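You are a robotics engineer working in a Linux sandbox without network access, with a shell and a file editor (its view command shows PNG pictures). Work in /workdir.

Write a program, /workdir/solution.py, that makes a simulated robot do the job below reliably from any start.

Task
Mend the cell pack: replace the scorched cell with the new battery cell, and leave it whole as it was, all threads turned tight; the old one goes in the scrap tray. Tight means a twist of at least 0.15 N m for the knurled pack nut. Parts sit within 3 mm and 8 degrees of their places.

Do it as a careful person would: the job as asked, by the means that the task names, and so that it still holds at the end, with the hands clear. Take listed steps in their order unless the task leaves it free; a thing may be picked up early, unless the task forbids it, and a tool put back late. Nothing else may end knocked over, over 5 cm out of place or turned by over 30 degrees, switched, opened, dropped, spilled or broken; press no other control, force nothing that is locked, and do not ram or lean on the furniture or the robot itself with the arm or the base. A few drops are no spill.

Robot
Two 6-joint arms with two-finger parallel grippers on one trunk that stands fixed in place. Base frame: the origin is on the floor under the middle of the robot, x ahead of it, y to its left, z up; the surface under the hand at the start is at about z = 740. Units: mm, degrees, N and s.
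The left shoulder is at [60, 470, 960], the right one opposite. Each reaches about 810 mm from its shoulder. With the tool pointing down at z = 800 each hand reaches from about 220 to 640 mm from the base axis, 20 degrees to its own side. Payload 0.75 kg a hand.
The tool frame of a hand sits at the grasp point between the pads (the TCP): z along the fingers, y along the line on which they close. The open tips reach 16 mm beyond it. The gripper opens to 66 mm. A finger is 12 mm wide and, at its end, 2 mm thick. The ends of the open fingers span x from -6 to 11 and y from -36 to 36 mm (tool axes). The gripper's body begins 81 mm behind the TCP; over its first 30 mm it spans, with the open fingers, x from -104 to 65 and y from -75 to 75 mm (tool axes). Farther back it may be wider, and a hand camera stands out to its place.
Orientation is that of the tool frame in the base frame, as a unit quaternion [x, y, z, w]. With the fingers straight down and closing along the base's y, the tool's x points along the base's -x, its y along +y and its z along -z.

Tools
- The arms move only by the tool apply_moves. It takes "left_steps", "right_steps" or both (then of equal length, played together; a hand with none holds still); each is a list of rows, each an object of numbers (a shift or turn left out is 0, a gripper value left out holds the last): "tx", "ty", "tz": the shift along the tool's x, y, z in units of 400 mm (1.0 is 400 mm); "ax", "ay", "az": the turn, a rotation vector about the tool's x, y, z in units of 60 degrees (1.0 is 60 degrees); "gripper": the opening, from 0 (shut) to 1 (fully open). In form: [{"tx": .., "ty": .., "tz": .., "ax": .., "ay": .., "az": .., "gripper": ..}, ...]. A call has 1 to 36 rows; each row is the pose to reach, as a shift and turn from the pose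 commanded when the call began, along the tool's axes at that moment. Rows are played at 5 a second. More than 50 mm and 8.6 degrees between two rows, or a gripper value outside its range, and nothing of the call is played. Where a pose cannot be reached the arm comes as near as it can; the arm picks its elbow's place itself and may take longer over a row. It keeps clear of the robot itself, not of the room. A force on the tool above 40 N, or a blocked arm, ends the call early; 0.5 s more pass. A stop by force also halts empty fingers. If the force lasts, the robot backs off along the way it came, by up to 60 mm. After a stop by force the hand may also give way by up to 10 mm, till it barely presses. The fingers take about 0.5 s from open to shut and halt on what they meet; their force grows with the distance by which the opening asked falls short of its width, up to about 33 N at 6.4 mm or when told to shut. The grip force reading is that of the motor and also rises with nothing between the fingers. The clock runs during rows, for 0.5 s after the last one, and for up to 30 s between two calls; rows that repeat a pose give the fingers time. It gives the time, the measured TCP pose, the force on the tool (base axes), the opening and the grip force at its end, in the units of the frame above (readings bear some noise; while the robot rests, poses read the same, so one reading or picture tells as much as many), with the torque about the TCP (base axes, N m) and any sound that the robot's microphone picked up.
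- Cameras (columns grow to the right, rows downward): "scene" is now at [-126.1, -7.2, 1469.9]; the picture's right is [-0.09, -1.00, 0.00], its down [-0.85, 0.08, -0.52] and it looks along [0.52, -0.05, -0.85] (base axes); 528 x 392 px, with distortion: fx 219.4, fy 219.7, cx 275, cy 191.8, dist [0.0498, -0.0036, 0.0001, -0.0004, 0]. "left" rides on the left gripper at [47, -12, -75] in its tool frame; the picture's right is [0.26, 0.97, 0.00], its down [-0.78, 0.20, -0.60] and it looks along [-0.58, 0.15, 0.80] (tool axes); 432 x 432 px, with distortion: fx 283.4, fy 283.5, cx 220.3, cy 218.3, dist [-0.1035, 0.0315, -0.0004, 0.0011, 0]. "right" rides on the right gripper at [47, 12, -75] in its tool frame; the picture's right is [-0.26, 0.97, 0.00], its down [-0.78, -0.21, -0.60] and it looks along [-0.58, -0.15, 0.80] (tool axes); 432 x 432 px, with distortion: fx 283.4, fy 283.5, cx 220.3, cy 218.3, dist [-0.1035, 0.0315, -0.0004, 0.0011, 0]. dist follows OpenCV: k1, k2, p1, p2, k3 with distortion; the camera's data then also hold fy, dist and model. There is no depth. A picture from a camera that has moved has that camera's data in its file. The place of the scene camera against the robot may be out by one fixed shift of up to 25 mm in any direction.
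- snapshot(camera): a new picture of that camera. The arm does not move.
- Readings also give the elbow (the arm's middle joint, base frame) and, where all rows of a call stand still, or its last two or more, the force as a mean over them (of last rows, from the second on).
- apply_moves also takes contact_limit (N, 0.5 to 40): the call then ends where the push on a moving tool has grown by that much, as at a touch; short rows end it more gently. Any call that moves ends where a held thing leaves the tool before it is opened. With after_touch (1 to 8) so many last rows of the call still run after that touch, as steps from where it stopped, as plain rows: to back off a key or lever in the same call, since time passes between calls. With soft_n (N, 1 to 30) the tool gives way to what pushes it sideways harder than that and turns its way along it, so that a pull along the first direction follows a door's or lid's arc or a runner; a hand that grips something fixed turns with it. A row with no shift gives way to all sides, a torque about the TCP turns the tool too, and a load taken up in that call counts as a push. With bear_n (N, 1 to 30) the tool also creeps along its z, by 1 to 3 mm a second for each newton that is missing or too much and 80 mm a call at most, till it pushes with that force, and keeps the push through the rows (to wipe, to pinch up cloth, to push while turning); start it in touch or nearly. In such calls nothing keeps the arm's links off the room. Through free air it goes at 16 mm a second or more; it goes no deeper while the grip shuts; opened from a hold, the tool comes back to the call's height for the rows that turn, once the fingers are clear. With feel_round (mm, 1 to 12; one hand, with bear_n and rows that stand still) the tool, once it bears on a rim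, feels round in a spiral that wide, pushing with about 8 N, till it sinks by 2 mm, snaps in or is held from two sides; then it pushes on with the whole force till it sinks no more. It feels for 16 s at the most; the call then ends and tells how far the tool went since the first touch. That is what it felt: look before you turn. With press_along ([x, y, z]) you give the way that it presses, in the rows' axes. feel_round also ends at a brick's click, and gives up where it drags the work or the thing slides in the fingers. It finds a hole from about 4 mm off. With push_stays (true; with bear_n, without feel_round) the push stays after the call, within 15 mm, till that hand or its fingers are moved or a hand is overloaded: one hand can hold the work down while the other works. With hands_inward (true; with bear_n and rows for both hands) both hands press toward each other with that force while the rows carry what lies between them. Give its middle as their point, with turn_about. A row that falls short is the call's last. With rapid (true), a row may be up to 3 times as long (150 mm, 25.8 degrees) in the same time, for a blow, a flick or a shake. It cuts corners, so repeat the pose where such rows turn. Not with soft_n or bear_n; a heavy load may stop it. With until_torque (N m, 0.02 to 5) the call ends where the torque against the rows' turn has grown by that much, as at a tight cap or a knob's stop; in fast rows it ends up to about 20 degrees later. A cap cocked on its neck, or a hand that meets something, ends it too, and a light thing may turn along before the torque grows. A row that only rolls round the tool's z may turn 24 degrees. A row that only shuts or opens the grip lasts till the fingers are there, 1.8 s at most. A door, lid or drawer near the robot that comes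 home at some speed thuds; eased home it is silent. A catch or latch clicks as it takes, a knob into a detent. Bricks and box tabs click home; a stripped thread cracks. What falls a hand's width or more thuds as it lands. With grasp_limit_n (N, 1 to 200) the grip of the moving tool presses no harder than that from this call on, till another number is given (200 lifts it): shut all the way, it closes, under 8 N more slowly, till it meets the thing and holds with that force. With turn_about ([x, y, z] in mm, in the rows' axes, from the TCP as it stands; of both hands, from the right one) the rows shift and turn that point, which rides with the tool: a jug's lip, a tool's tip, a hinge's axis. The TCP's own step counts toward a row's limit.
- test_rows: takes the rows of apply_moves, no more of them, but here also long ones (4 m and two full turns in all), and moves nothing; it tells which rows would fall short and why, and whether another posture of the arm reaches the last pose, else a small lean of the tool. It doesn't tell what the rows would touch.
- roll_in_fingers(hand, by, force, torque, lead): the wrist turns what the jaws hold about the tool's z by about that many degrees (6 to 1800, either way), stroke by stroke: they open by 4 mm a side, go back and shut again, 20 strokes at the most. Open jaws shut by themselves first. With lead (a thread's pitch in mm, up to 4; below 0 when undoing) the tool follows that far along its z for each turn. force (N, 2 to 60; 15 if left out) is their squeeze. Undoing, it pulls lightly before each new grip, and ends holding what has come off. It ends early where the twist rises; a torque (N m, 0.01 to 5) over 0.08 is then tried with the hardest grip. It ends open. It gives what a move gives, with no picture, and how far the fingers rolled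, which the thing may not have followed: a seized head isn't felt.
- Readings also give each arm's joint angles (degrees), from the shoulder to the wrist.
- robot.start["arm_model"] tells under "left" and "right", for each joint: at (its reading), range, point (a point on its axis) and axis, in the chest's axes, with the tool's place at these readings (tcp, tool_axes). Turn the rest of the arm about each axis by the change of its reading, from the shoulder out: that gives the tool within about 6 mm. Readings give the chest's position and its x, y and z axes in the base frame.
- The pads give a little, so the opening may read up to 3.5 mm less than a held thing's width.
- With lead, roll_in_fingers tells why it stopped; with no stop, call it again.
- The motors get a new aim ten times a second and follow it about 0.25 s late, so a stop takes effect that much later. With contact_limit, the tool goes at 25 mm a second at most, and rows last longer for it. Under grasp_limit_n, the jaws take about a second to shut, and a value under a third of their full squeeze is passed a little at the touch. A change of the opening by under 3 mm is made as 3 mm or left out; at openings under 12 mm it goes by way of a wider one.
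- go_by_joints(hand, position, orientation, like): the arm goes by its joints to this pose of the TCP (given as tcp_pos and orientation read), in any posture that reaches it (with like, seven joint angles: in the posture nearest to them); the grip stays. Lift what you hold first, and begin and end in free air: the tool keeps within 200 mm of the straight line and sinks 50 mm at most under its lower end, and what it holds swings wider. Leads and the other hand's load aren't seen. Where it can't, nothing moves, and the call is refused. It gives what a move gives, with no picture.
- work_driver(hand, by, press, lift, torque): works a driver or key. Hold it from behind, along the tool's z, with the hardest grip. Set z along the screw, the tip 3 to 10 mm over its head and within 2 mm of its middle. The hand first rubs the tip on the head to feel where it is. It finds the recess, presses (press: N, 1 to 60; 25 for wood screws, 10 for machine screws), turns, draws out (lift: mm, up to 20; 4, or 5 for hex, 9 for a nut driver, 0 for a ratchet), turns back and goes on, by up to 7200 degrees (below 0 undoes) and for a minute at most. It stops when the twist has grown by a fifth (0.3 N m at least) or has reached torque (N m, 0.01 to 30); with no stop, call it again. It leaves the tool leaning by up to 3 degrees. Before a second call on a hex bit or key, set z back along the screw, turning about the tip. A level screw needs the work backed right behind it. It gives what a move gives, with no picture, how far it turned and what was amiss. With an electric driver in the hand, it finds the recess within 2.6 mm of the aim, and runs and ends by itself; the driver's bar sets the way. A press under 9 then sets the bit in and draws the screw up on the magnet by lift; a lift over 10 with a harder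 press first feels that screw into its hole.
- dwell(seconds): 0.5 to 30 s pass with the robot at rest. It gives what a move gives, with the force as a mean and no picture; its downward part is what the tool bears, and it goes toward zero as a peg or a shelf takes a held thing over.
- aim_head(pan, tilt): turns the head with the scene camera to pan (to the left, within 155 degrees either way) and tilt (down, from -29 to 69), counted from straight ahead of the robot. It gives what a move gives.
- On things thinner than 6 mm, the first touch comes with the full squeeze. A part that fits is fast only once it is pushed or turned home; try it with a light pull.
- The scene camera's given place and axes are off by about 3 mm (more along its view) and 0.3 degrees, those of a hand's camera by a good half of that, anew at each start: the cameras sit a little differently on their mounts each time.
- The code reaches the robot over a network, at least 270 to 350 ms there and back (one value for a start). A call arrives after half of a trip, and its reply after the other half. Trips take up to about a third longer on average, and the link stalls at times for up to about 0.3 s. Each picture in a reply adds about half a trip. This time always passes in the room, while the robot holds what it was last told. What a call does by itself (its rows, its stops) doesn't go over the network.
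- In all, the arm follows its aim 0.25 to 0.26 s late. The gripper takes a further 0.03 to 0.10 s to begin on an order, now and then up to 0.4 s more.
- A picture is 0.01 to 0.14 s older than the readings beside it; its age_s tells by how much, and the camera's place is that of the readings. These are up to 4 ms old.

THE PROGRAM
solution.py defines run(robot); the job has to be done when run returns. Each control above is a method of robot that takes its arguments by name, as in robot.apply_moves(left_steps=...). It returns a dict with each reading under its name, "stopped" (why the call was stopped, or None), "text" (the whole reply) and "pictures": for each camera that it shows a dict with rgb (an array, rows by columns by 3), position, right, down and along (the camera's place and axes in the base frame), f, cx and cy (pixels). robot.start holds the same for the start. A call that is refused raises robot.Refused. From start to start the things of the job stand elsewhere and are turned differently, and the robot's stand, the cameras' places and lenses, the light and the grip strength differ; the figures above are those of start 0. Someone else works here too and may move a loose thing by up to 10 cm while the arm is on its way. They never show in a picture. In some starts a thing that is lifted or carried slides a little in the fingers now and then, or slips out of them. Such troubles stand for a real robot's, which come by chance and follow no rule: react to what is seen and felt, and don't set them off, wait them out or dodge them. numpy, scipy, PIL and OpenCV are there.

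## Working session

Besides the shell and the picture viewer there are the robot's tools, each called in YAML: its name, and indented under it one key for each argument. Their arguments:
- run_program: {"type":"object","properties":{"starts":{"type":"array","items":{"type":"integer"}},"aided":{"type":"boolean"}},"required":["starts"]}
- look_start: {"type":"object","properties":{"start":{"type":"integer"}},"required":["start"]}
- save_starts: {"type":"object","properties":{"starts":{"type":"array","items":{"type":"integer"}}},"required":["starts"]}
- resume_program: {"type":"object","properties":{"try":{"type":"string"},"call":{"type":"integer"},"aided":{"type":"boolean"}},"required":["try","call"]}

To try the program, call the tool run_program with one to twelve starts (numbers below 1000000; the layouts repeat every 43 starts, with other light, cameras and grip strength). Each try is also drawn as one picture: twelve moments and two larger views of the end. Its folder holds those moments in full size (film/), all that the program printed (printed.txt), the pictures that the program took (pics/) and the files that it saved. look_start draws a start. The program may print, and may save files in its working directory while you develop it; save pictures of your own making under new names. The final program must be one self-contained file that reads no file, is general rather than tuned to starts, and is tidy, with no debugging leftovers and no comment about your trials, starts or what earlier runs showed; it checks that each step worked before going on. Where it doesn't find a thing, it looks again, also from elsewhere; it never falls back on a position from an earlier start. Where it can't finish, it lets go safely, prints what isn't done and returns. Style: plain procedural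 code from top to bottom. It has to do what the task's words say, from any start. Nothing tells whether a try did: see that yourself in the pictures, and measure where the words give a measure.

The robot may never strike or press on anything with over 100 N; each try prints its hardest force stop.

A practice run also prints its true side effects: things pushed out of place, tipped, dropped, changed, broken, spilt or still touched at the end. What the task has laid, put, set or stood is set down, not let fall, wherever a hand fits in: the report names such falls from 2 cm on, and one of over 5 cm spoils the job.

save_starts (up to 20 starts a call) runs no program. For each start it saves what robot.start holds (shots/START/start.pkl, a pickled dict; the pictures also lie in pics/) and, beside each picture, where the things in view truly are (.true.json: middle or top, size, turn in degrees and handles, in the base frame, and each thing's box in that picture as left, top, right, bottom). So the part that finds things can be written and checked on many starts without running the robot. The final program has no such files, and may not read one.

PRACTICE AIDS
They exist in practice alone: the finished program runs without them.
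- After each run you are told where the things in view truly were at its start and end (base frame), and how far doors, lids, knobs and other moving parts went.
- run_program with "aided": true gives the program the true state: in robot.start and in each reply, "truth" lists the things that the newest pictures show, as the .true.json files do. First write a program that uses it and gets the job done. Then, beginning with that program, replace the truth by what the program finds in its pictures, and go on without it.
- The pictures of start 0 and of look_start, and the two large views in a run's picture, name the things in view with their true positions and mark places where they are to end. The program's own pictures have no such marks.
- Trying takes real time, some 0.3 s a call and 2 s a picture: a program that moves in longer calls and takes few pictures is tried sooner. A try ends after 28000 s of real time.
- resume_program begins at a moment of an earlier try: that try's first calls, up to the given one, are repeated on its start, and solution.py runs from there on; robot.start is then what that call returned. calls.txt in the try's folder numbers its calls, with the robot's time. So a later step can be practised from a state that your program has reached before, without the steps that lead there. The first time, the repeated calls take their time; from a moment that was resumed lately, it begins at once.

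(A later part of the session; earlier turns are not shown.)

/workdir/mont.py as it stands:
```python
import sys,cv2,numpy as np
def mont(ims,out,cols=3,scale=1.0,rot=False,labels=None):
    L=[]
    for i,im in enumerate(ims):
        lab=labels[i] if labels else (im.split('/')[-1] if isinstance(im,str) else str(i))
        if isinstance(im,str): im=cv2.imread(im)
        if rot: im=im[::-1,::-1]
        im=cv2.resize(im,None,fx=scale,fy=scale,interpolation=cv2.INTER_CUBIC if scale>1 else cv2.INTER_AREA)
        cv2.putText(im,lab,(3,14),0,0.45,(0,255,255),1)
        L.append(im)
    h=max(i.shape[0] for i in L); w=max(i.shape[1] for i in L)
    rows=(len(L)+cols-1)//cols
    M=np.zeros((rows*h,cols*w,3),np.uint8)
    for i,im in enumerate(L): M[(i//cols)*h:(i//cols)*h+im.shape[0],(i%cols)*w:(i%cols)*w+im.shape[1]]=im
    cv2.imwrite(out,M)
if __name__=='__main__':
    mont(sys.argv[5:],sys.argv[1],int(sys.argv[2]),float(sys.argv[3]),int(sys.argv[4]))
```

```bash
cd /workdir && ls && wc -l src/*.py && cat solution.py && cat dev.py
```

```text
__pycache__
an1.py
an2.py
an3.py
an4.py
an5.py
an6.py
an7.py
crop.py
dev.py
e1.py
ed.py
g.sh
inject.py
lead.py
lib0.py
mock.py
mont.py
ov.py
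pics
plot.py
runs
shots
solution.py
src
src_old
src_v2
src_v3
start0
tr.py
v.py
vis0.py
w.sh
x.py
x2.py
x3.py
x4.py
x5.py
x6.py
y.py
  205 src/a_geom.py
   61 src/b_vis.py
  219 src/c_model.py
   90 src/d_find.py
  197 src/e_move.py
  123 src/f_room.py
  326 src/g_look.py
  220 src/h_handle.py
  578 src/i_task.py
 2019 total
import sys; sys.path.insert(0,'/workdir'); exec(open('/workdir/dev.py').read())
import glob,pickle,json,sys,time
for _f in sorted(glob.glob('/workdir/src/[a-w]_*.py')): exec(compile(open(_f).read(),_f,'exec'))
from mont import mont
np.set_printoptions(precision=2,suppress=True,linewidth=200)
def rpose(r,h): return frame(Rotation.from_quat(r[h+'_orientation']).as_matrix(),r[h+'_tcp_pos'])
def draw(p,solids,M,others=(),sc=3,half=100):
    X,u,nn,a,b=visible_edges(p,solids,M,others)
    im=cv2.resize((255*(p['rgb'][:,:,::-1]/255.)**0.7).astype(np.uint8),None,fx=sc,fy=sc,interpolation=cv2.INTER_CUBIC)
    if len(X)==0: return cv2.resize(im,(int(2*half*sc),)*2)
    off,w=find_edges(p,u,nn,a,b,3)
    for a,ww,o in zip(u,w,off): cv2.circle(im,tuple(((a+.5)*sc).astype(int)),1,(0,255,0) if ww>.5 and abs(o)<1 else (0,0,255),-1)
    c=((u.min(0)+u.max(0))/2*sc).astype(int); h=int(half*sc); c=np.clip(c,h,np.array(im.shape[1::-1])-h)
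    return im[c[1]-h:c[1]+h,c[0]-h:c[0]+h]
def lastrun(k=-1): return sorted(glob.glob('/workdir/runs/*'))[k]
_TR=[None]
def trace(*a):
    if _TR[0] is None: _TR[0]=open('o.txt','w') if '/runs/' in __import__('os').getcwd() else sys.stdout
    print(STATE.get('reply',{}).get('time'),*[round(float(x),2) if isinstance(x,(float,np.floating)) else x for x in a],file=_TR[0],flush=True)
def extra(r): return [l for l in r['text'].split('\n') if not l.startswith(('left_','right_','chest','head','time','stops so far','left joints allow','right joints allow'))]
def truth(name,r=None): return [(t['centre'],t['yaw'],t['tilt']) for t in (r or STATE['reply'])['truth'] if t['name']==name]
def checkpoint(name,**kw):
    pickle.dump((ARMS,{k:v for k,v in STATE.items() if k!='robot'},kw,PLACES,FITTED,_N[0]),open(name+'.pkl','wb')); trace('CHECKPOINT',name,_N[0])
def restore(robot,path):
    a,s,kw,pl,fi,n=pickle.load(open(path,'rb')); ARMS.update(a); STATE.update(s); STATE['robot']=robot; PLACES.update(pl); FITTED.update(fi); _N[0]=n; return kw
def trace_if(c,*a):
    if c: trace(*a)
def trace_picture(p):
    p['meta']=dict(places=dict(PLACES),fitted=set(FITTED),arms={h:dict(a) for h,a in ARMS.items()},truth=STATE['reply'].get('truth')); dump(p,'p%04d'%_N[0]); trace('pic',_N[0])
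def trace_step(k):
    checkpoint('s%d'%k); trace('STEP',k,STEPS[k][1],{n:tuple(int(v) for v in [*p[:3,3],heading(p[:3,0])]) for n,p in PLACES.items()})
def resume(robot,run,k,last=99):
    restore(robot,f'/workdir/runs/{run}/s{k}.pkl')
    for j in range(k,min(last+1,len(STEPS))):
        trace_step(j)
        if not persist(STEPS[j][0],3): return
_N=[0]; _call=call
def call(name,**kw):
    _N[0]+=1; r=_call(name,**kw)
    if name!='snapshot' and (extra(r) or r['stopped']): trace('  #',_N[0],name,extra(r))
    return r
def dump(p,name): pickle.dump({k:v for k,v in p.items() if k not in('like','image')},open(name+'.pic','wb'))
def load(f): return classify(pickle.load(open(f,'rb')))
def layout(s):
    o={}
    for c in ['scene','left','right']:
        for t in json.load(open(f'/workdir/shots/{s%43}/pics/000_{c}.true.json'))['things']:
            n=t['name']; k={'cell pack base':'pack','cell pack top':'pack','scrap tray':'tray','scrap':'tray','leaflet':'leaflet'}.get(n)
            if n=='battery cell' and t['centre'][2]<776: k='new'
            if k: o[k]=(np.array(t.get('centre',t.get('top'))[:2]),t['yaw'])
    return o
def classes(p):
    col={ORANGE:(0,140,255),GREEN:(0,200,0),TEAL:(220,220,0),GREY:(90,90,90),WHITE:(160,160,160),RED:(0,0,255),MAT:(120,0,0)}
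    return np.clip(sum(p['like'][...,k:k+1]*np.array(c) for k,c in col.items()),0,255).astype(np.uint8)
```

```bash
cd /workdir && cat src/a_geom.py src/b_vis.py src/c_model.py
```

```text
"""Replace the scorched cell of the cell pack.

The hand cameras locate each part by fitting a solid model to its edges. Views of the
pack calibrate the arms, and every grasp and insertion is aimed from a fresh picture.
Poses are 4 x 4 matrices; units are mm, degrees, N and s.
"""
import re
from itertools import islice, product

import cv2
import numpy as np
from scipy.optimize import least_squares
from scipy.spatial import ConvexHull, cKDTree
from scipy.spatial.transform import Rotation

HANDS = ("left", "right")
TABLE_Z = 740.0
FULL_OPEN = 66.0
TIP = 16.0                      # the fingertips' reach beyond the TCP
WRIST = 200.0                   # from the wrist's centre to the TCP
REACH = 596.0                   # from the shoulder to the wrist's centre, at most
JOINTS = [0, 1, 3, 4, 5, 6]     # the six real joints among the seven readings
DOWN = np.diag([-1.0, 1.0, -1.0])

STATE = {}                      # the robot, its last reply and the plan
ARMS = {}                       # for each hand: model, calibration, commanded pose and load
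PLACES = {}                     # the poses of the things that stand on the table
FITTED = set()                  # the parts in the pack, of "old", "new", "top" and "nut"

inv = np.linalg.inv
norm = np.linalg.norm


class Setback(Exception):
    """A step did not work out and has to be begun again."""


def require(condition, complaint):
    if not condition:
        raise Setback(complaint)


# ---------------------------------------------------------------- geometry

def frame(rotation=None, position=None):
    pose = np.eye(4)
    if rotation is not None:
        pose[:3, :3] = rotation
    if position is not None:
        pose[:3, 3] = position
    return pose


def shift(x=0.0, y=0.0, z=0.0):
    return frame(position=[x, y, z])


def turn(x=0.0, y=0.0, z=0.0):
    return frame(Rotation.from_rotvec([x, y, z], degrees=True).as_matrix())


def turn_of(pose):
    return Rotation.from_matrix(pose[:3, :3]).as_rotvec(degrees=True)


def carry(pose, points):
    return np.asarray(points, float) @ pose[:3, :3].T + pose[:3, 3]


def unit(v):
    return v / np.maximum(norm(v, axis=-1, keepdims=True), 1e-9)


def ramp(x, low, high):
    return np.clip((x - low) / (high - low), 0, 1)


def heading(v):
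    return float(np.degrees(np.arctan2(v[1], v[0])))


def toward(angle):
    return np.array([np.cos(np.radians(angle)), np.sin(np.radians(angle))])


def wrap(angle, period=360.0):
    return (angle + period / 2) % period - period / 2


def lean_of(pose):
    """The angle between a part's z axis and the vertical."""
    return float(np.degrees(np.arccos(np.clip(pose[2, 2], -1, 1))))


def stands(pose):
    return lean_of(pose) < 14


def upright(xy, z, facing, tilt=0.0):
    """The tool at a place, its camera looking toward a heading; tilt raises it from pointing down."""
    return frame((turn(z=facing) @ turn(y=-tilt))[:3, :3] @ DOWN, [xy[0], xy[1], z])


def facing_of(pose):
    return heading(pose[:3, 1]) - 90


def grid(*axes):
    return np.stack(np.meshgrid(*axes, indexing="ij"), -1).reshape(-1, len(axes)).astype(float)


def ring(radius, z, count=8):
    return np.array([[*radius * toward(360 * k / count), z] for k in range(count)])


def fractions(count):
    """Equal steps up to 1, more than count of them."""
    return np.linspace(0, 1, int(count) + 2)[1:]


# ---------------------------------------------------------------- kinematics

def forward(hand, q):
    """The tool's pose at joint angles q, and its Jacobian."""
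    model = ARMS[hand]["model"]
    pose = STATE["chest"]
    axes, points = [], []
    for angle, j in zip(q, JOINTS):
        axis, point = unit(np.array(model["axis"][j])), np.array(model["point"][j])
        axes.append(pose[:3, :3] @ axis)
        points.append(carry(pose, point))
        pose = pose @ shift(*point) @ turn(*axis * (angle - model["at"][j])) @ shift(*-point)
    pose = pose @ frame(Rotation.from_matrix(np.array(model["tool_axes"]).T).as_matrix(), model["tcp"])
    axes = np.array(axes)
    return pose, np.vstack([np.radians(np.cross(axes, pose[:3, 3] - points)).T, axes.T])


def pose_error(goal, pose):
    return np.r_[goal[:3, 3] - pose[:3, 3], turn_of(goal[:3, :3] @ pose[:3, :3].T)]


def shoulder(hand):
    return carry(STATE["chest"], ARMS[hand]["model"]["point"][1])


def wrist_of(pose):
    return carry(pose, [0, 0, -WRIST])


def outward(hand, place):
    """The heading from a shoulder to a place."""
    return heading(np.asarray(place)[:2] - shoulder(hand)[:2])


def posture(hand, goal):
    """Rough joint angles for a pose, with the elbow up and the forearm rolled least."""
    side = -1 if hand == "left" else 1
    out = wrist_of(goal) - shoulder(hand)
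    rise = heading([norm(out[:2]), out[2]])
    bend = np.degrees(np.arccos(min(norm(out) / 606, 0.995)))
    local = (inv(turn(z=heading(out)) @ turn(y=bend - rise)) @ goal)[:3, :3] @ [[0, 0, -1], [0, 1, 0], [1, 0, 0]]
    roll, pitch, spin = Rotation.from_matrix(local).as_euler("XYX", degrees=True)
    if abs(roll) > 90:
        roll, pitch, spin = wrap(roll + 180), -pitch, wrap(spin + 180)
    return [side * heading(out), 78.7 - rise - bend, 11.3 + 2 * bend, side * roll, pitch, side * spin]


def inverse(hand, goal, q=None):
    """Joint angles for a pose, near q if that is given."""
    q = np.array(posture(hand, goal) if q is None else q, float)
    for _ in range(40):
        pose, jacobian = forward(hand, q)
        error = pose_error(goal, pose)
        if abs(error).max() < 1e-3:
            break
        step = np.linalg.solve(jacobian.T @ jacobian + 1e-4 * np.eye(6), jacobian.T @ error)
        q += step * min(1, 15 / max(abs(step).max(), 1e-9))
        q[2] = max(q[2], 14.0)
    return q


def reaches(hand, pose, sideways=False, limit=REACH):
    """Whether an arm reaches a pose with some play; only sideways may the wrist bend upward."""
    out = wrist_of(pose) - shoulder(hand)
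    if norm(out) > limit or norm(out[:2]) < 190:
        return False
    q = posture(hand, pose)
    return q[1] < 67 and abs(q[5]) < 166 and (abs(q[4]) > 12 if sideways else 20 < q[4] < 120)


def within_reach(hand, pose, limit=REACH):
    """A pose drawn toward the shoulder as far as the arm needs it."""
    out = wrist_of(pose) - shoulder(hand)
    return shift(*unit(out[:2]) * min(0, np.sqrt(limit ** 2 - out[2] ** 2) - norm(out[:2]))) @ pose


def line(hand, start, end, step):
    """Poses along a straight line, turning the way that the wrist's range allows."""
    first, last = (outward(hand, wrist_of(p)) + wrap(facing_of(p) - outward(hand, wrist_of(p))) for p in (start, end))
    spin = last - first if abs(last - first) < 345 else 0.0
    rest = turn_of(inv(turn(z=spin) @ start) @ end)
    return [frame((turn(z=spin * t) @ start @ turn(*rest * t))[:3, :3], start[:3, 3] * (1 - t) + end[:3, 3] * t)
            for t in fractions(max(norm(end[:3, 3] - start[:3, 3]) / step, (abs(spin) + norm(rest)) / 8))]


# ---------------------------------------------------------------- pictures

BACK, SHINY, FINGER, GREY, BURNT, ORANGE, GREEN, TEAL, BLACK, WHITE, YELLOW, RED, MAT = range(13)
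HUES = {MAT: (136, 0.2), TEAL: (177, 0.35), GREEN: (217, 0.1), YELLOW: (268, 0.3), ORANGE: (309, 0.2), RED: (358, 0.35)}


def camera_pose(picture):
    axes = np.array([picture["right"], picture["down"], picture["along"]]).T
    return frame(Rotation.from_matrix(axes).as_matrix(), picture["position"])


def project(picture, points):
    """Pixels of points given in the camera's frame."""
    points = np.asarray(points, float)
    depth = np.maximum(points[..., 2], 1e-3)
    x, y = points[..., 0] / depth, points[..., 1] / depth
    k1, k2, p1, p2, k3 = picture.get("dist", np.zeros(5))
    r = np.minimum(x * x + y * y, 4)
    gain = 1 + k1 * r + k2 * r ** 2 + k3 * r ** 3
    u = x * gain + 2 * p1 * x * y + p2 * (r + 2 * x * x)
    v = y * gain + p1 * (r + 2 * y * y) + 2 * p2 * x * y
    return np.stack([picture["f"] * u + picture["cx"], picture["fy"] * v + picture["cy"]], -1)


def rays(picture, pixels):
    """Directions through pixels in the camera's frame, scaled to unit depth."""
    matrix = np.array([[picture["f"], 0, picture["cx"]], [0, picture["fy"], picture["cy"]], [0, 0, 1]])
    flat = cv2.undistortPoints(np.asarray(pixels, float).reshape(-1, 1, 2), matrix,
                               np.asarray(picture.get("dist", np.zeros(5)), float))[:, 0]
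    return np.c_[flat, np.ones(len(flat))]


def sample(image, pixels):
    """Interpolated values of a many-channel image at a 2-D array of pixels."""
    x, y = pixels[..., 0].astype(np.float32), pixels[..., 1].astype(np.float32)
    return np.dstack([cv2.remap(image[..., k:k + 4], x, y, cv2.INTER_LINEAR, borderMode=cv2.BORDER_REPLICATE)
                      for k in range(0, image.shape[2], 4)])


def classify(picture):
    """Add to a picture how much each pixel looks like each material; the mat sets the white balance."""
    picture = dict(picture)
    picture.setdefault("fy", picture["f"])
    image = picture["image"] = picture["rgb"].astype(np.float32)
    level = np.log(cv2.GaussianBlur(image, (0, 0), 0.7) + 6)
    level[..., [0, 2]] -= level[..., 1:2]
    mat = (level[..., 2] - level[..., 0] > 0.3) & (level[..., 2] > 0.08) & (level[..., 1] > 3.8)
    level -= np.median(level[mat], 0) - [-0.33, 0, 0.32] if mat.sum() > 500 else [0, 4.7, 0]
    red, bright, blue = np.moveaxis(level, 2, 0)
    chroma, hue = np.hypot(red, blue), np.degrees(np.arctan2(blue, red))
    like = picture["like"] = np.zeros(image.shape[:2] + (MAT + 1,), np.float32)
    for material, (middle, least) in HUES.items():
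        like[..., material] = ramp(chroma, least, least + 0.2) * ramp(abs(wrap(hue - middle)), 27, 15)
    like[..., MAT] *= ramp(bright, -1.0, -0.65)
    like[..., GREY] = np.maximum(ramp(chroma, 0.3, 0.12), ramp(bright, -0.8, -1.2) * ramp(blue, -0.25, -0.1))
    like[..., BLACK] = like[..., GREY] * ramp(bright, -0.1, -0.5)
    like[..., WHITE] = ramp(chroma, 0.35, 0.15) * ramp(bright, -0.05, 0.25)
    like[..., BURNT] = 1 - like[..., [GREEN, TEAL, WHITE, YELLOW, RED, MAT]].max(2)
    return picture


# ---------------------------------------------------------------- solid models

def cylinder(radius, z0, z1, side, top=None, at=(0.0, 0.0), hole=0.0):
    """An upright cylinder or tube with sample points along its rims."""
    points, tangents = [], []
    for r, z in [(radius, z0), (radius, z1)] + [(hole, z1)] * (hole > 0):
        a = np.linspace(0, 2 * np.pi, max(10, int(4 * r)), endpoint=False)
        points.append(np.c_[at[0] + r * np.cos(a), at[1] + r * np.sin(a), np.full(len(a), z)])
        tangents.append(np.c_[-np.sin(a), np.cos(a), 0 * a])
    return dict(radius=radius, z0=z0, z1=z1, at=np.array(at, float), hole=hole, side=side,
                top=side if top is None else top, points=np.vstack(points), tangents=np.vstack(tangents))


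def block(lower, upper, material):
    """The convex solid between two polygons, with sample points along its edges."""
    edges = [(ring[k - 1], ring[k]) for ring in (lower, upper) for k in range(len(ring))]
    points, tangents = [], []
    for a, b in np.array(edges + list(zip(lower, upper)), float):
        length = norm(b - a)
        steps = np.arange(2.0, length - 1.5, 1.75)[:, None]
        points.append(a + steps * (b - a) / length)
        tangents.append(0 * steps + (b - a) / length)
    planes = np.unique(ConvexHull(np.vstack([lower, upper])).equations.round(6), axis=0)
    return dict(planes=planes, side=material, points=np.vstack(points), tangents=np.vstack(tangents))


def hexagon(z0, z1):
    corners = [32.1 * toward(a) for a in range(30, 390, 60)]
    return block([[*c, z0] for c in corners], [[*c, z1] for c in corners], ORANGE)


CELL_R, CELL_H = 9.2, 65.0
CUPS = [15.4 * toward(a) for a in (0, 120, 240)]    # in the base's frame
FLOOR_Z, RIM_Z, ROD_Z = 8.0, 26.0, 93.5             # heights over the base's foot
TOP_Z, NUT_Z = 67.0, 87.0                           # where the feet of top and nut sit
NUT_R, NUT_H = 12.9, 14.0
END_FOR_END = shift(z=CELL_H - 1.5) @ turn(x=180)

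TITLES = {"pack": "the pack", "top": "the pack's top", "nut": "the nut", "old": "the scorched cell",
          "new": "the new cell", "tray": "the scrap tray"}
# Where the pads take a thing: over its foot and aside of the tool's axis; the opening before, its width,
# and how far the hand can lean when it puts the thing down.
GRIPS = {"pack": dict(height=TOP_Z + 11, aside=2.5, opening=FULL_OPEN, width=55.5, lean=64),
         "top": dict(height=11, aside=2.5, opening=FULL_OPEN, width=55.5, lean=64),
         "nut": dict(height=10.5, aside=0.5, opening=38, width=2 * NUT_R, lean=52),
         "old": dict(height=55, aside=2.5, opening=33, width=2 * CELL_R, lean=78),
         "new": dict(height=55, aside=2.5, opening=33, width=2 * CELL_R, lean=78)}

BASE = [hexagon(1.0, FLOOR_Z + 0.5), cylinder(2.5, FLOOR_Z, ROD_Z, SHINY)]
BASE += [cylinder(12.3, FLOOR_Z, RIM_Z, ORANGE, at=c, hole=10.4) for c in CUPS]


def cell_model(side=TEAL, z=0.0, at=(0.0, 0.0)):
    return [cylinder(CELL_R, z, z + CELL_H - 1.5, side, TEAL, at=at),
            cylinder(7.2, z + CELL_H - 1.5, z + CELL_H - 1.4, GREY, at=at)]


def scorched_model(z=0.0, at=(0.0, 0.0)):
    return [cylinder(CELL_R, z, z + CELL_H - 1.5, SHINY, GREY, at=at)]


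def top_model(z=0.0):
    chip = np.array([[15, -3.7, z + 14.7], [19, -3.7, z + 14.7], [19, 3.7, z + 14.7], [15, 3.7, z + 14.7]])
    return ([hexagon(z + 6, z + 14), cylinder(24.85, z + 14, z + 14.7, GREEN),
             cylinder(9.1, z + 14.7, z + 20, ORANGE)]
            + [cylinder(12.3, z, z + 6, ORANGE, at=c) for c in CUPS]
            + [block(carry(turn(z=a), chip), carry(turn(z=a), chip + [0, 0, 1]), GREY) for a in (0, 120, 240)])


def nut_model(z=0.0):
    return [cylinder(NUT_R, z + 3, z + NUT_H, GREY)]


def model_of(name):
    """The solids of a thing. In the pack, the cells' mirroring sides and the nut only hide what is behind."""
    if name != "pack":
        return {"old": scorched_model, "new": cell_model, "top": top_model, "nut": nut_model}[name]()
    parts = {"old": scorched_model(FLOOR_Z, CUPS[0]), "new": cell_model(SHINY, FLOOR_Z, CUPS[0]),
             "top": top_model(TOP_Z), "nut": [cylinder(NUT_R + 0.5, NUT_Z + 1, NUT_Z + NUT_H + 5, SHINY)]}
    solids = BASE + cell_model(SHINY, FLOOR_Z, CUPS[1]) + cell_model(SHINY, FLOOR_Z, CUPS[2])
    return solids + [solid for part in sorted(FITTED) for solid in parts[part]]


def guises(name):
    """The ways that a thing can look: dark metal mirrors the ground on any face that is seen at a slant."""
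    if name not in ("old", "nut"):
        return [model_of(name)]
    dark = BURNT if name == "old" else GREY
    return [[dict(model_of(name)[0], side=side, top=top)] for side, top in ((dark, dark), (BACK, GREY), (dark, BACK))]


FINGER_TIP = np.array([[-1.4, 0, TIP], [8.1, 0, TIP], [8.1, 3.3, TIP], [-1.4, 3.3, TIP]])
FINGER_ROOT = np.array([[-17.9, 4.5, -30], [17.7, 4.5, -30], [17.7, 21.9, -30], [-17.9, 21.9, -30]])


def finger_model(width):
    gap = np.array([0, width / 2, 0])
    root = FINGER_TIP + 1.6 * (FINGER_ROOT - FINGER_TIP)
    return [block((FINGER_TIP + gap) * [1, s, 1], (root + gap) * [1, s, 1], FINGER) for s in (-1, 1)]


# ---------------------------------------------------------------- model fitting

def cross_circle(origin, directions, radius):
    a, b = (directions ** 2).sum(1), directions @ origin
    root = np.sqrt(b * b - a * (origin @ origin - radius ** 2))
    return (-b - root) / a, (-b + root) / a


def cast(things, directions):
    """Distance and material where rays from the camera meet things: (solids, pose) pairs."""
    nearest, material = np.full(len(directions), np.inf), np.full(len(directions), BACK)
    for solids, pose in things:
        origin, ray = inv(pose)[:3, 3], directions @ pose[:3, :3]
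        for s in solids:
            with np.errstate(all="ignore"):
                if "planes" in s:
                    rate = ray @ s["planes"][:, :3].T
                    t = -(s["planes"] @ np.r_[origin, 1]) / rate
                    enter, leave = np.where(rate < 0, t, -np.inf).max(1), np.where(rate > 0, t, np.inf).min(1)
                    face = np.full(len(ray), s["side"])
                else:
                    ends = np.sort((np.array([s["z0"], s["z1"]]) - origin[2]) / ray[:, 2:], axis=1)
                    enter, leave = cross_circle(origin[:2] - s["at"], ray[:, :2], s["radius"])
                    enter, leave = np.maximum(enter, ends[:, 0]), np.minimum(leave, ends[:, 1])
                    if s["hole"]:
                        near, far = cross_circle(origin[:2] - s["at"], ray[:, :2], s["hole"])
                        enter = np.where((enter > near) & (enter < far), far, enter)
                    face = np.where(enter == ends[:, 0], s["top"], s["side"])
                hit = (enter < leave) & (enter < nearest) & (enter > 0)
            nearest[hit], material[hit] = enter[hit], face[hit]
    return nearest, material


def edge_points(solids, eye):
    """Points and tangents on the solids' edges and on their outlines as seen from eye."""
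    points, tangents = [s["points"] for s in solids], [s["tangents"] for s in solids]
    for s in solids:
        if "radius" in s:
            away = eye[:2] - s["at"]
            spread = np.degrees(np.arccos(min(1, s["radius"] / max(norm(away), 1e-6))))
            heights = np.arange(s["z0"] + 0.75, s["z1"] - 0.5, 1.5)
            for side in (-1, 1):
                foot = s["at"] + s["radius"] * toward(heading(away) + side * spread)
                points.append(np.c_[np.tile(foot, (len(heights), 1)), heights])
                tangents.append(np.tile([0.0, 0.0, 1.0], (len(heights), 1)))
    return np.vstack(points), np.vstack(tangents)


def visible_edges(picture, solids, pose, others):
    """The edge points that part two materials in the picture, with pixels, normals and materials."""
    points, tangents = edge_points(solids, inv(pose)[:3, 3])
    seen, along = carry(pose, points), tangents @ pose[:3, :3].T
    distance = norm(seen, axis=1)
    across = unit(np.cross(seen, along))
    margin = (2.2 * distance / picture["f"])[:, None]
    probes = np.vstack([seen + k * across for k in (-0.03, 0.03, -margin, margin)])
    depth, material = (a.reshape(4, -1) for a in cast([(solids, pose)] + list(others), unit(probes)))
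    pixels = project(picture, seen)
    way = unit(project(picture, seen + 0.1 * along) - pixels)
    normals = np.c_[-way[:, 1], way[:, 0]]
    normals *= np.sign(((project(picture, seen + 0.1 * across) - pixels) * normals).sum(1))[:, None]
    low, high = material[:2].min(0), material[:2].max(0)
    keep = (abs(depth[:2].min(0) - distance) < 2.5) & (material[:2] == material[2:]).all(0)
    keep &= (low != high) & (high > FINGER) & (low != SHINY) & ~((low == FINGER) & (high <= BURNT)) & (seen[:, 2] > 10)
    keep &= (pixels > 3).all(1) & (pixels < np.array(picture["rgb"].shape[1::-1]) - 4).all(1)
    return points[keep], pixels[keep], normals[keep], material[0, keep], material[1, keep]


def find_edges(picture, pixels, normals, before, after, reach):
    """Seek each edge along its normal; give its offset in pixels and how clear it is."""
    steps = np.arange(-reach - 3, reach + 4)
    like = sample(picture["like"], pixels[:, None] + steps[None, :, None] * normals[:, None])
    rows = np.arange(len(pixels))
    known = (before > FINGER).astype(int) + (after > FINGER)
    level = (like[rows, :, before] - like[rows, :, after]) / known[:, None]
    fall = (level[:, :-6] + level[:, 1:-5] + level[:, 2:-4] - level[:, 4:-2] - level[:, 5:-1] - level[:, 6:]) / 3
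    steps = steps[3:-3]
    best = (fall * (1 - 0.3 * (steps / reach) ** 2)).argmax(1)
    offset = steps[best].astype(float)
    fine = np.linspace(-2.25, 2.25, 10)
    for _ in range(2):
        colour = sample(picture["image"], pixels[:, None] + (offset[:, None] + fine)[..., None] * normals[:, None])
        change = (colour[:, 0] - colour[:, -1])[:, None]
        share = np.clip(((colour - colour[:, -1:]) * change).sum(-1) / ((change ** 2).sum(-1) + 1e-6), 0, 1)
        offset += np.clip(share.sum(1) / 2 - 2.5, -1, 1)
    return offset, ramp(fall[rows, best], 0.2, 0.5)


def fit(picture, solids, pose, others, spread, searches, axes):
    """Fit a model's pose in the camera's frame to the picture.

    spread is how far the pose may be off, in shifts and turns about axes in the model, and
    searches how many pixels far edges are sought, round by round. Gives the pose, the share
    of edge points that agree, and their number.
    """
    start, change = pose @ axes, np.zeros(6)
    prior = 1 / np.square(np.array(spread, float))

    def moved(d):
        return start @ shift(*d[:3]) @ turn(*d[3:]) @ inv(axes)

    for reach in searches:
        points, pixels, normals, before, after = visible_edges(picture, solids, moved(change), others)
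        if len(points) < 8:
            return pose, 0.0, 0
        offset, clear = find_edges(picture, pixels, normals, before, after, reach)
        found = pixels + offset[:, None] * normals
        for k in range(4):
            misses = np.array([((project(picture, carry(moved(change + d), points)) - found) * normals).sum(1)
                               for d in np.vstack([np.zeros(6), 0.01 * np.eye(6)])])
            miss, jacobian = misses[0], (misses[1:] - misses[0]).T / 0.01
            weight = clear / (1 + (miss * (2 + k) / reach) ** 2) * min(1, 9 / reach ** 2)
            change -= np.linalg.solve(jacobian.T @ (jacobian * weight[:, None]) + np.diag(prior),
                                      jacobian.T @ (miss * weight) + prior * change)
    good = (clear > 0.5) & (abs(miss) < 1)
    return moved(change), float(good.mean()), int(good.sum())
```

```bash
cd /workdir && cat src/d_find.py src/e_move.py src/f_room.py
```

```text
# ---------------------------------------------------------------- finding things

def rim(x, y, z):
    return np.vstack([grid([-x, x], [-0.75 * y, 0, 0.75 * y], [z]), grid([-0.8 * x, 0, 0.8 * x], [-y, y], [z])])


def sheet(across, heights):
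    """Points on the leaflet's face, which leans back from its foot."""
    points = grid(across, [0], heights)
    points[:, 1] = 0.5 * points[:, 2]
    return points


def toppled(lean, radius, middle):
    """The pose of a round thing that leans toward x, with its foot's rim on the ground."""
    return shift(z=toward(lean) @ [middle, radius]) @ turn(y=lean) @ shift(z=-middle)


# How a thing may rest when it has fallen.
FALLEN = {"lying new": toppled(90, CELL_R, CELL_H / 2), "lying old": toppled(90, CELL_R, CELL_H / 2),
          "leaning new": toppled(55, CELL_R, CELL_H / 2), "leaning old": toppled(55, CELL_R, CELL_H / 2),
          "tipped new": toppled(76, CELL_R, CELL_H / 2), "tipped old": toppled(76, CELL_R, CELL_H / 2),
          "propped new": toppled(25, CELL_R, CELL_H / 2), "lying nut": toppled(90, NUT_R, 8.5),
          "perched nut": shift(z=TOP_Z + 15), "flipped top": shift(z=20) @ turn(x=180)}


def fallen_cell_look(material, pose):
    along = np.linspace(0.1, 0.9, 7) * CELL_H
    beside = np.vstack([grid([0], [-CELL_R - 7, CELL_R + 7], along), grid([0], [-5, 0, 5], [-12, CELL_H + 12])])
    return 0.6, [(1.0, material, carry(pose, grid([0], [-4, 4], along))), (-1.0, material, carry(pose, beside))]


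# For each thing: the least score, and (weight, material, points) that tell it from its surroundings.
LOOKS = {
    "pack": (0.45, [(0.45, GREEN, ring(17, 82)), (0.35, ORANGE, ring(22, 8)), (0.2, MAT, ring(55, 0)),
                    (-0.6, GREEN, ring(38, 82)), (-0.3, WHITE, ring(45, 0))]),
    "open pack": (0.3, [(0.8, ORANGE, ring(25, 8, 12)), (0.2, MAT, ring(48, 0)), (-0.8, ORANGE, ring(42, 0)),
                        (-1.5, GREEN, ring(18, 15)), (-0.3, WHITE, ring(45, 0))]),
    "top": (0.5, [(0.55, GREEN, ring(17, 15, 11)), (0.2, ORANGE, ring(6, 20)), (0.25, MAT, ring(44, 7)),
                  (-0.6, GREEN, ring(32, 14))]),
    "nut": (0.72, [(0.55, GREY, ring(9, 13)), (0.45, MAT, ring(22, 7, 12))]),
    "new": (0.5, [(0.45, WHITE, ring(4.8, 64, 6)), (0.3, TEAL, grid([0], [0], [8, 18, 28, 38])),
                  (0.25, MAT, ring(17, 64)), (-0.3, WHITE, ring(15, 64)), (-0.3, WHITE, ring(20, 0))]),
    "old": (0.6, [(0.8, GREY, ring(6, 64)), (0.2, WHITE, ring(1.5, 64)), (-0.5, WHITE, ring(6, 64)),
                  (-1.0, GREY, ring(14, 64, 12))]),
    **{kind: fallen_cell_look(TEAL if "new" in kind else BURNT, pose)
       for kind, pose in FALLEN.items() if kind.endswith(("new", "old"))},
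    "lying nut": (0.8, [(0.5, GREY, grid([-3, 3], [-8, 0, 8], [NUT_R])), (0.5, MAT, ring(23, NUT_R, 12))]),
    "perched nut": (0.6, [(0.7, GREY, ring(9, 95)), (0.6, GREEN, ring(19, 82, 12)), (-0.7, GREY, ring(21, 88, 12))]),
    "flipped top": (0.6, [(0.4, ORANGE, ring(24, 14, 12)), (0.4, ORANGE, ring(12, 16)), (0.2, MAT, ring(44, 7))]),
    "tray": (0.5, [(0.4, RED, grid([-40, 0, 40], [-25, 25], [20])), (0.6, RED, rim(63, 48, 33)),
                   (-0.6, RED, rim(80, 65, 25))]),
    "leaflet": (0.4, [(0.4, WHITE, sheet(range(-195, 196, 65), [7, 16])), (0.1, WHITE, sheet([-200, 200], [40, 90])),
                      (0.3, MAT, grid(range(-195, 196, 65), [-12], [0])), (0.1, MAT, sheet([-228, 228], [20])),
                      (1.0, GREEN, sheet(range(-190, 191, 20), [60]))]),
}


def vote(picture, kind, places):
    """How much the picture looks like a thing standing at each place (x, y, heading)."""
    camera, score = inv(picture["pose"]), 0
    size = np.array(picture["rgb"].shape[1::-1])
    spin = np.exp(1j * np.radians(places[:, 2:]))
    for weight, material, points in LOOKS[kind][1]:
        flat = places[:, :1] + 1j * places[:, 1:2] + spin * (points[:, 0] + 1j * points[:, 1])
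        seen = carry(camera, np.dstack([flat.real, flat.imag, 0 * flat.real + points[:, 2] + TABLE_Z]))
        pixels = np.rint(project(picture, seen)).clip(-1, size).astype(int)
        inside = ((pixels >= 0) & (pixels < size)).all(-1)
        pixels[~inside] = 0
        score += weight * (picture["like"][pixels[..., 1], pixels[..., 0], material] * inside).mean(1)
    return score


def spots(picture, kind, middle=(450.0, 0.0), reach=(320, 600), count=3):
    """The likeliest poses of a thing on the table about a place, best first."""
    searches = {"tray": (12, range(0, 180, 15)), "leaflet": (14, range(-170, -9, 4)), "lying": (5, range(0, 180, 12)),
                "tipped": (6, range(0, 360, 18)), "leaning": (6, range(0, 360, 18)), "propped": (6, range(0, 360, 30))}
    step, turns = searches.get(kind.split()[0], (3, [0]))
    places = grid(*[np.arange(m - r, m + r + 1, step) for m, r in zip(middle, reach)], turns)
    score, poses = vote(picture, kind, places), []
    while len(poses) < count and score.max() > LOOKS[kind][0]:
        near = places[score.argmax()] + grid(*[np.linspace(-1, 1, 9)] * 3) * [step, step, np.ptp(turns[:2])]
        fine = vote(picture, kind, near)
        x, y, angle = near[fine > fine.max() - 0.02].mean(0)
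        trace("spot", kind, x, y, angle, fine.max())
        poses.append(shift(x, y, TABLE_Z) @ turn(z=angle))
        score[norm(places[:, :2] - [x, y], axis=1) < 7 * step] = 0
    return poses


# ---------------------------------------------------------------- moving

TOUCH = 7.0     # a push that exceeds the joints' friction


def call(name, **arguments):
    """Call the robot and keep its readings."""
    reply = getattr(STATE["robot"], name)(**arguments)
    if "left_tcp_pos" in reply:
        STATE["reply"] = reply
        for arm in ARMS.values():
            arm["seen"] = None
    return reply


def reading(hand, name):
    return STATE["reply"][hand + "_" + name]


def joints(hand):
    return np.array(reading(hand, "joint angles"))[JOINTS]


def read_pose(hand):
    """The tool's pose as the motors tell it; the camera's place tells it most finely."""
    arm = ARMS[hand]
    if arm["seen"] is not None:
        return arm["seen"]
    return frame(Rotation.from_quat(reading(hand, "orientation")).as_matrix(), reading(hand, "tcp_pos") + arm["bias"])


def angles(hand):
    """The joint readings, as finely as they are known."""
    return inverse(hand, read_pose(hand), joints(hand))


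def tool(hand):
    """The tool's true pose."""
    return forward(hand, angles(hand) + ARMS[hand]["offsets"])[0]


def lack(hand, goal, depth=TIP):
    """What a point on the tool's axis lacks to its goal: shifts and turns in the tool's axes."""
    error = inv(tool(hand) @ shift(z=depth)) @ goal @ shift(z=depth)
    return np.r_[error[:3, 3] @ error[:3, :3], turn_of(error)]


def pushing(hand):
    """The force with which the tool presses downward, friction included."""
    return reading(hand, "wrist_force")[2]


def play(hand, aims, opening=None, **options):
    """Command poses as the motors reckon them, keep track of the last, and notice a lost load."""
    arm = ARMS[hand]
    rows = []
    for aim in aims:
        step = inv(arm["aim"]) @ aim
        values = np.r_[step[:3, 3] / 400, turn_of(step) / 60]
        rows.append(dict(zip(("tx", "ty", "tz", "ax", "ay", "az"), map(float, values))))
        if opening is not None:
            rows[-1]["gripper"] = float(np.clip(opening / FULL_OPEN, 0, 1))
    reply = call("apply_moves", **{hand + "_steps": rows}, **options)
    reply["arrived"] = not (reply["stopped"] or re.search(rf"out of reach[^(]*\b{len(rows)} \(", reply["text"]))
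    pose, lead = read_pose(hand), np.zeros(6)
    if reply["arrived"]:
        lead = np.clip(pose_error(aims[-1], pose), [-12, -12, -22, -3, -3, -3], [12, 12, 32, 3, 3, 3])
        trace_if(abs(lead - pose_error(aims[-1], pose)).max() > 0, "clipped", hand, pose_error(aims[-1], pose))
    arm["aim"] = frame(turn(*lead[3:])[:3, :3] @ pose[:3, :3], pose[:3, 3] + lead[:3])
    if arm["load"] and reading(hand, "width") < 0.6 * GRIPS[arm["load"]]["width"]:
        name, arm["load"] = arm["load"], None
        PLACES.pop(name, None)
        FITTED.discard(name)
        STATE["fallen"].add(name)
        STATE["missed at"] = pose[:2, 3]
        raise Setback(f"{TITLES[name]} slipped out of the fingers")
    return reply


def glide(hand, q, opening=None, step=30.0):
    """Command a straight line to the pose of joint angles q."""
    aims = [within_reach(hand, aim, REACH + 7) for aim in line(hand, ARMS[hand]["aim"], forward(hand, q)[0], step)]
    return all(play(hand, aims[max(k - 1, 0):k + 20], opening)["arrived"] for k in range(0, len(aims), 20))


def move(hand, goal, opening=None, step=30.0):
    """Go straight to a true pose, allowing for the friction in the shoulder."""
    near = norm(lack(hand, goal)[3:]) < 45
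    q = inverse(hand, goal, joints(hand) if near else None) - ARMS[hand]["offsets"]
    q[1] += np.interp(q[1] - joints(hand)[1], [-0.5, 0.5], [-0.9, -0.1])
    return glide(hand, q, opening, step)


def swing(hand, goal):
    """Go by the joints to a true pose, which lets the wrist bend the other way."""
    q = inverse(hand, goal) - ARMS[hand]["offsets"]
    aim = forward(hand, q)[0]
    reply = call("go_by_joints", hand=hand, position=aim[:3, 3].tolist(), like=np.insert(q, 2, 0.0).tolist(),
                 orientation=Rotation.from_matrix(aim[:3, :3]).as_quat().tolist())
    ARMS[hand]["aim"] = read_pose(hand) if reply["stopped"] else aim
    require(not reply["stopped"], f"the {hand} arm met something")


def steer(hand, goal, depth=TIP, advance=0.0):
    """Swivel the wrist to bring a point of the tool onto the goal's axis, and advance along it.

    The wrist makes the fine moves because the shoulder and the elbow stick and slip.
    """
    error = lack(hand, goal, depth)
    swivel = np.degrees(0.8 * np.array([-error[1], error[0]]) / (WRIST + depth))
    spin = error[5] * (abs(error[5]) > 0.4)
    aims = [shift(*goal[:3, 2] * advance * t) @ ARMS[hand]["aim"]
            @ shift(z=-WRIST) @ turn(*swivel * t, spin * t) @ shift(z=WRIST)
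            for t in fractions(max(abs(advance) / 4, abs(spin) / 6))]
    going = play(hand, aims)["arrived"]
    trace("steer", hand, lack(hand, goal, depth), reading(hand, "wrist_force"), turn_of(inv(read_pose(hand)) @ ARMS[hand]["aim"]))
    return going and norm(reading(hand, "wrist_force") * np.array([0.7, 0.7, 1])) < 16


def settle(hand, goal, near=1.0, along=3.0, depth=TIP):
    """Go to a true pose in free air and correct the soft joints' lag."""
    going = norm(lack(hand, goal)) < 12 or move(hand, goal)
    for _ in range(10):
        error, wrist = lack(hand, goal, depth), lack(hand, goal, -WRIST)
        if not going:
            break
        if norm(wrist[:2]) > 4 + near or abs(error[2]) > along + 3:
            q = angles(hand)
            change = inverse(hand, goal, q) - ARMS[hand]["offsets"] - q
            going = glide(hand, inverse(hand, ARMS[hand]["aim"], q) + change, step=8) and abs(pushing(hand)) < 14
            trace("shove", hand, lack(hand, goal, depth), reading(hand, "wrist_force"))
        elif norm(error[:2]) > near or abs(error[2]) > along or abs(error[5]) > 0.5 + near:
            going = steer(hand, goal, depth, error[2] * (abs(error[2]) > along))
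        else:
            break
    error = lack(hand, goal, depth)
    require(norm(error[:2]) < near + 2.5 and abs(error[2]) < along + 3, f"the {hand} hand can't get to its place")


def approach(hand, goal, near=0.8, depth=TIP):
    """Advance along the goal's axis to the goal or to a touch; give the distance that is left."""
    patience = 3
    for _ in range(20):
        error = lack(hand, goal, depth)
        patience -= error[2] < 1.2
        if patience < 0 or (error[2] < 1.2 and norm(error[:2]) < near) or pushing(hand) > TOUCH + 2:
            break
        if not steer(hand, goal, depth, np.interp(error[2], [1.1, 1.2, 6, 12, 40], [0, 1.5, 3.5, 5, 20])):
            break
    return lack(hand, goal, depth)[2]


def lower(hand, height, stride=8.0):
    """Go down until the tool presses, or well past a height; give how far above that it stopped."""
    for _ in range(25):
        left = tool(hand)[2, 3] - height
        trace("lower", hand, left, reading(hand, "wrist_force"))
        if pushing(hand) > TOUCH + 3 * (left > 3) or left < -8:
            break
        drop = np.clip(left / 2, 3, stride)
        play(hand, [shift(z=-drop * t) @ ARMS[hand]["aim"] for t in fractions(drop / 4)])
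    return tool(hand)[2, 3] - height


def withdraw(hand, distance):
    """Draw back along the tool's axis, after taking up the slack of shoulder and elbow."""
    aim = ARMS[hand]["aim"]
    start = inverse(hand, aim, joints(hand))
    end = inverse(hand, shift(*tool(hand)[:3, 2] * -distance) @ aim, start)
    slack = np.array([0, 0.7, 0.5, 0, 0, 0])
    slack = np.clip(end - start, -slack, slack)
    play(hand, [forward(hand, start + slack + (end - start) * t)[0] for t in (0, 0, 0.5, 1)])


def back_off(hand, distance, depth=TIP):
    """Go back along the tool's axis, keeping a point of the tool on its line."""
    start = tool(hand)
    withdraw(hand, 5)
    for _ in range(16):
        if lack(hand, start)[2] > distance or not steer(hand, start, depth, -6):
            break
    return lack(hand, start)[2] > distance


def roll(hand, angle, step=15.0, **options):
    """Turn the wrist about the tool's axis; a positive angle tightens."""
    return play(hand, [ARMS[hand]["aim"] @ turn(z=angle * t) for t in fractions(abs(angle) / step)], **options)


def grip(hand, opening):
    """Set the fingers, and give the width at which they come to rest."""
    if opening > 0:
        ARMS[hand]["load"] = None
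    play(hand, [ARMS[hand]["aim"]] * 3, opening)
    return reading(hand, "width")


# ---------------------------------------------------------------- room to move

DECK = np.vstack([grid([177], range(-420, 421, 10), [795, 815]), grid([117, 147, 177], range(-420, 421, 10), [838])])
LATTICE = grid(*[np.linspace(-1, 1, 4)] * 3)


def outline(name):
    """Points on the outside of a thing, in its own frame."""
    if name == "leaflet":
        return sheet(range(-217, 218, 14), range(0, 267, 14))
    if name == "tray":
        return np.vstack([grid([-70, 70], range(-55, 56, 11), [15, 35]), grid(range(-70, 71, 10), [-55, 55], [15, 35])])
    rings = {"pack": [(32, 0), (28, 26), (25, 55), (32, 81), (NUT_R, NUT_Z + NUT_H)],
             "top": [(28, 0), (32, 14), (9, 20)], "nut": [(NUT_R, 0), (NUT_R, NUT_H)]}
    return np.vstack([ring(r, z, 12) for r, z in rings.get(name, [(CELL_R, z) for z in (0, 22, 44, CELL_H)])])


OUTLINES = {name: outline(name) for name in [*GRIPS, "tray", "leaflet"]}


def middle_of(name, pose):
    return carry(pose, OUTLINES[name]).mean(0)


def underside(name, pose):
    return carry(pose, OUTLINES[name])[:, 2].min()


def hand_boxes(opening, load=None, held=None, gap=0.0):
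    """Middles and half sizes of boxes round the fingertips, the rest of a gripper and its load, in the tool's frame."""
    half = opening / 2
    fingers = [(-6, 11, half + 9, -5, TIP), (-18, 18, half + 22, -30, -5)]
    body = [(-28, 25, half + 27, -75, -30), (-22, 16, 75, -96, -75), (-115, -40, 22, -137, -95),
            (15, 66, 34, -95, -72), (-42, 42, 42, -240, -96)]
    boxes = [[[x0, side * gap / 2, z0], [x1, side * y, z1]] for x0, x1, y, z0, z1 in fingers for side in (-1, 1)]
    boxes += [[[x0, -y, z0], [x1, y, z1]] for x0, x1, y, z0, z1 in body]
    if load:
        points = carry(held, OUTLINES[load])
        boxes.append([points.min(0), points.max(0)])
    low, high = np.swapaxes(boxes, 0, 1)
    return (high + low) / 2, abs(high - low) / 2


def hand_points(pose, opening=FULL_OPEN):
    middles, halves = hand_boxes(opening)
    return carry(pose, (middles[:, None] + halves[:, None] * LATTICE).reshape(-1, 3))


def obstacles(*but):
    """Points on the robot's deck, on the holding hand and on the things on the table, but for the named ones."""
    holder = [hand_points(tool(STATE["holder"]))] if STATE["holder"] else []
    return np.vstack([DECK, *holder] + [carry(p, OUTLINES[name]) for name, p in PLACES.items() if name not in but])


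def room(poses, boxes, points):
    """The least distance, up to 40, from boxes that ride on the tool at some poses to points."""
    least = 40.0
    for pose in poses:
        local = carry(inv(pose), points)
        local = local[norm(local[:, :2], axis=1) < 160]
        beyond = abs(local[:, None] - boxes[0]) - boxes[1]
        least = np.min(norm(np.maximum(beyond, 0), axis=2) + np.minimum(beyond.max(2), 0), initial=least)
    return least


def lowest(pose, boxes):
    """The heights over the table of the undersides of boxes that ride on the tool."""
    return carry(pose, boxes[0])[:, 2] - boxes[1] @ abs(pose[2, :3]) - TABLE_Z


def freest(hand, poses):
    """The first of some poses beside the pack that leaves a hand and its load room, or else the one with the most."""
    arm = ARMS[hand]
    boxes, points = hand_boxes(reading(hand, "width"), arm["load"], arm["held"]), obstacles(arm["load"], "pack")
    return max(poses, key=lambda pose: min(room([pose], boxes, points), 12))


def travel(hand, goal, opening=None):
    """Go to a true pose, rising on the way no higher than is needed to clear everything."""
    arm, start = ARMS[hand], tool(hand)
    boxes = hand_boxes(max(reading(hand, "width"), opening or 0), arm["load"], arm["held"])
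    points, routes = obstacles(arm["load"]), []
    enough = min(18, room([start, goal], boxes, points) - 2)
    for level in min(max(start[2, 3], goal[2, 3]), TABLE_Z + 180) + np.arange(0, 161, 20):
        first, last = (within_reach(hand, shift(z=max(level - p[2, 3], 0)) @ p) for p in (start, goal))
        plumb = [upright(p[:2, 3], p[2, 3], facing_of(p)) for p in (first, last) if lean_of(p) < 142]
        route = [first] + [p for p in plumb if reaches(hand, p)] + [last]
        poses = [pose for ends in zip(route, route[1:]) for pose in line(hand, *ends, 15)]
        over_table = min(lowest(pose, boxes).min() for pose in poses)
        routes.append((room(poses, boxes, points) if over_table > 15 else over_table - 100, route))
        if routes[-1][0] > enough or level > TABLE_Z + 280:
            break
    route = max(routes, key=lambda option: option[0])[1] + [within_reach(hand, goal)]
    for stop in route:
        if stop is route[-1] or min(norm(pose_error(stop, end)) for end in (start, route[-1])) > 8:
            move(hand, stop, opening, 20 if arm["load"] else 35)
            require(norm(lack(hand, stop)) < 30, f"the {hand} arm was stopped on its way")


def home(hand):
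    place = (250, 330 if hand == "left" else -330)
    return upright(place, 1040, outward(hand, place))


def go_home(hand):
    if norm(lack(hand, home(hand))) > 40:
        travel(hand, home(hand))


def other_than(hand):
    return HANDS[hand == "left"]


def nearest_hands(place):
    return sorted(HANDS, key=lambda hand: norm(place[:2] - shoulder(hand)[:2]))


def make_way(hand):
    """Send the other hand home unless it holds the pack."""
    if not STATE["holder"]:
        go_home(other_than(hand))
```

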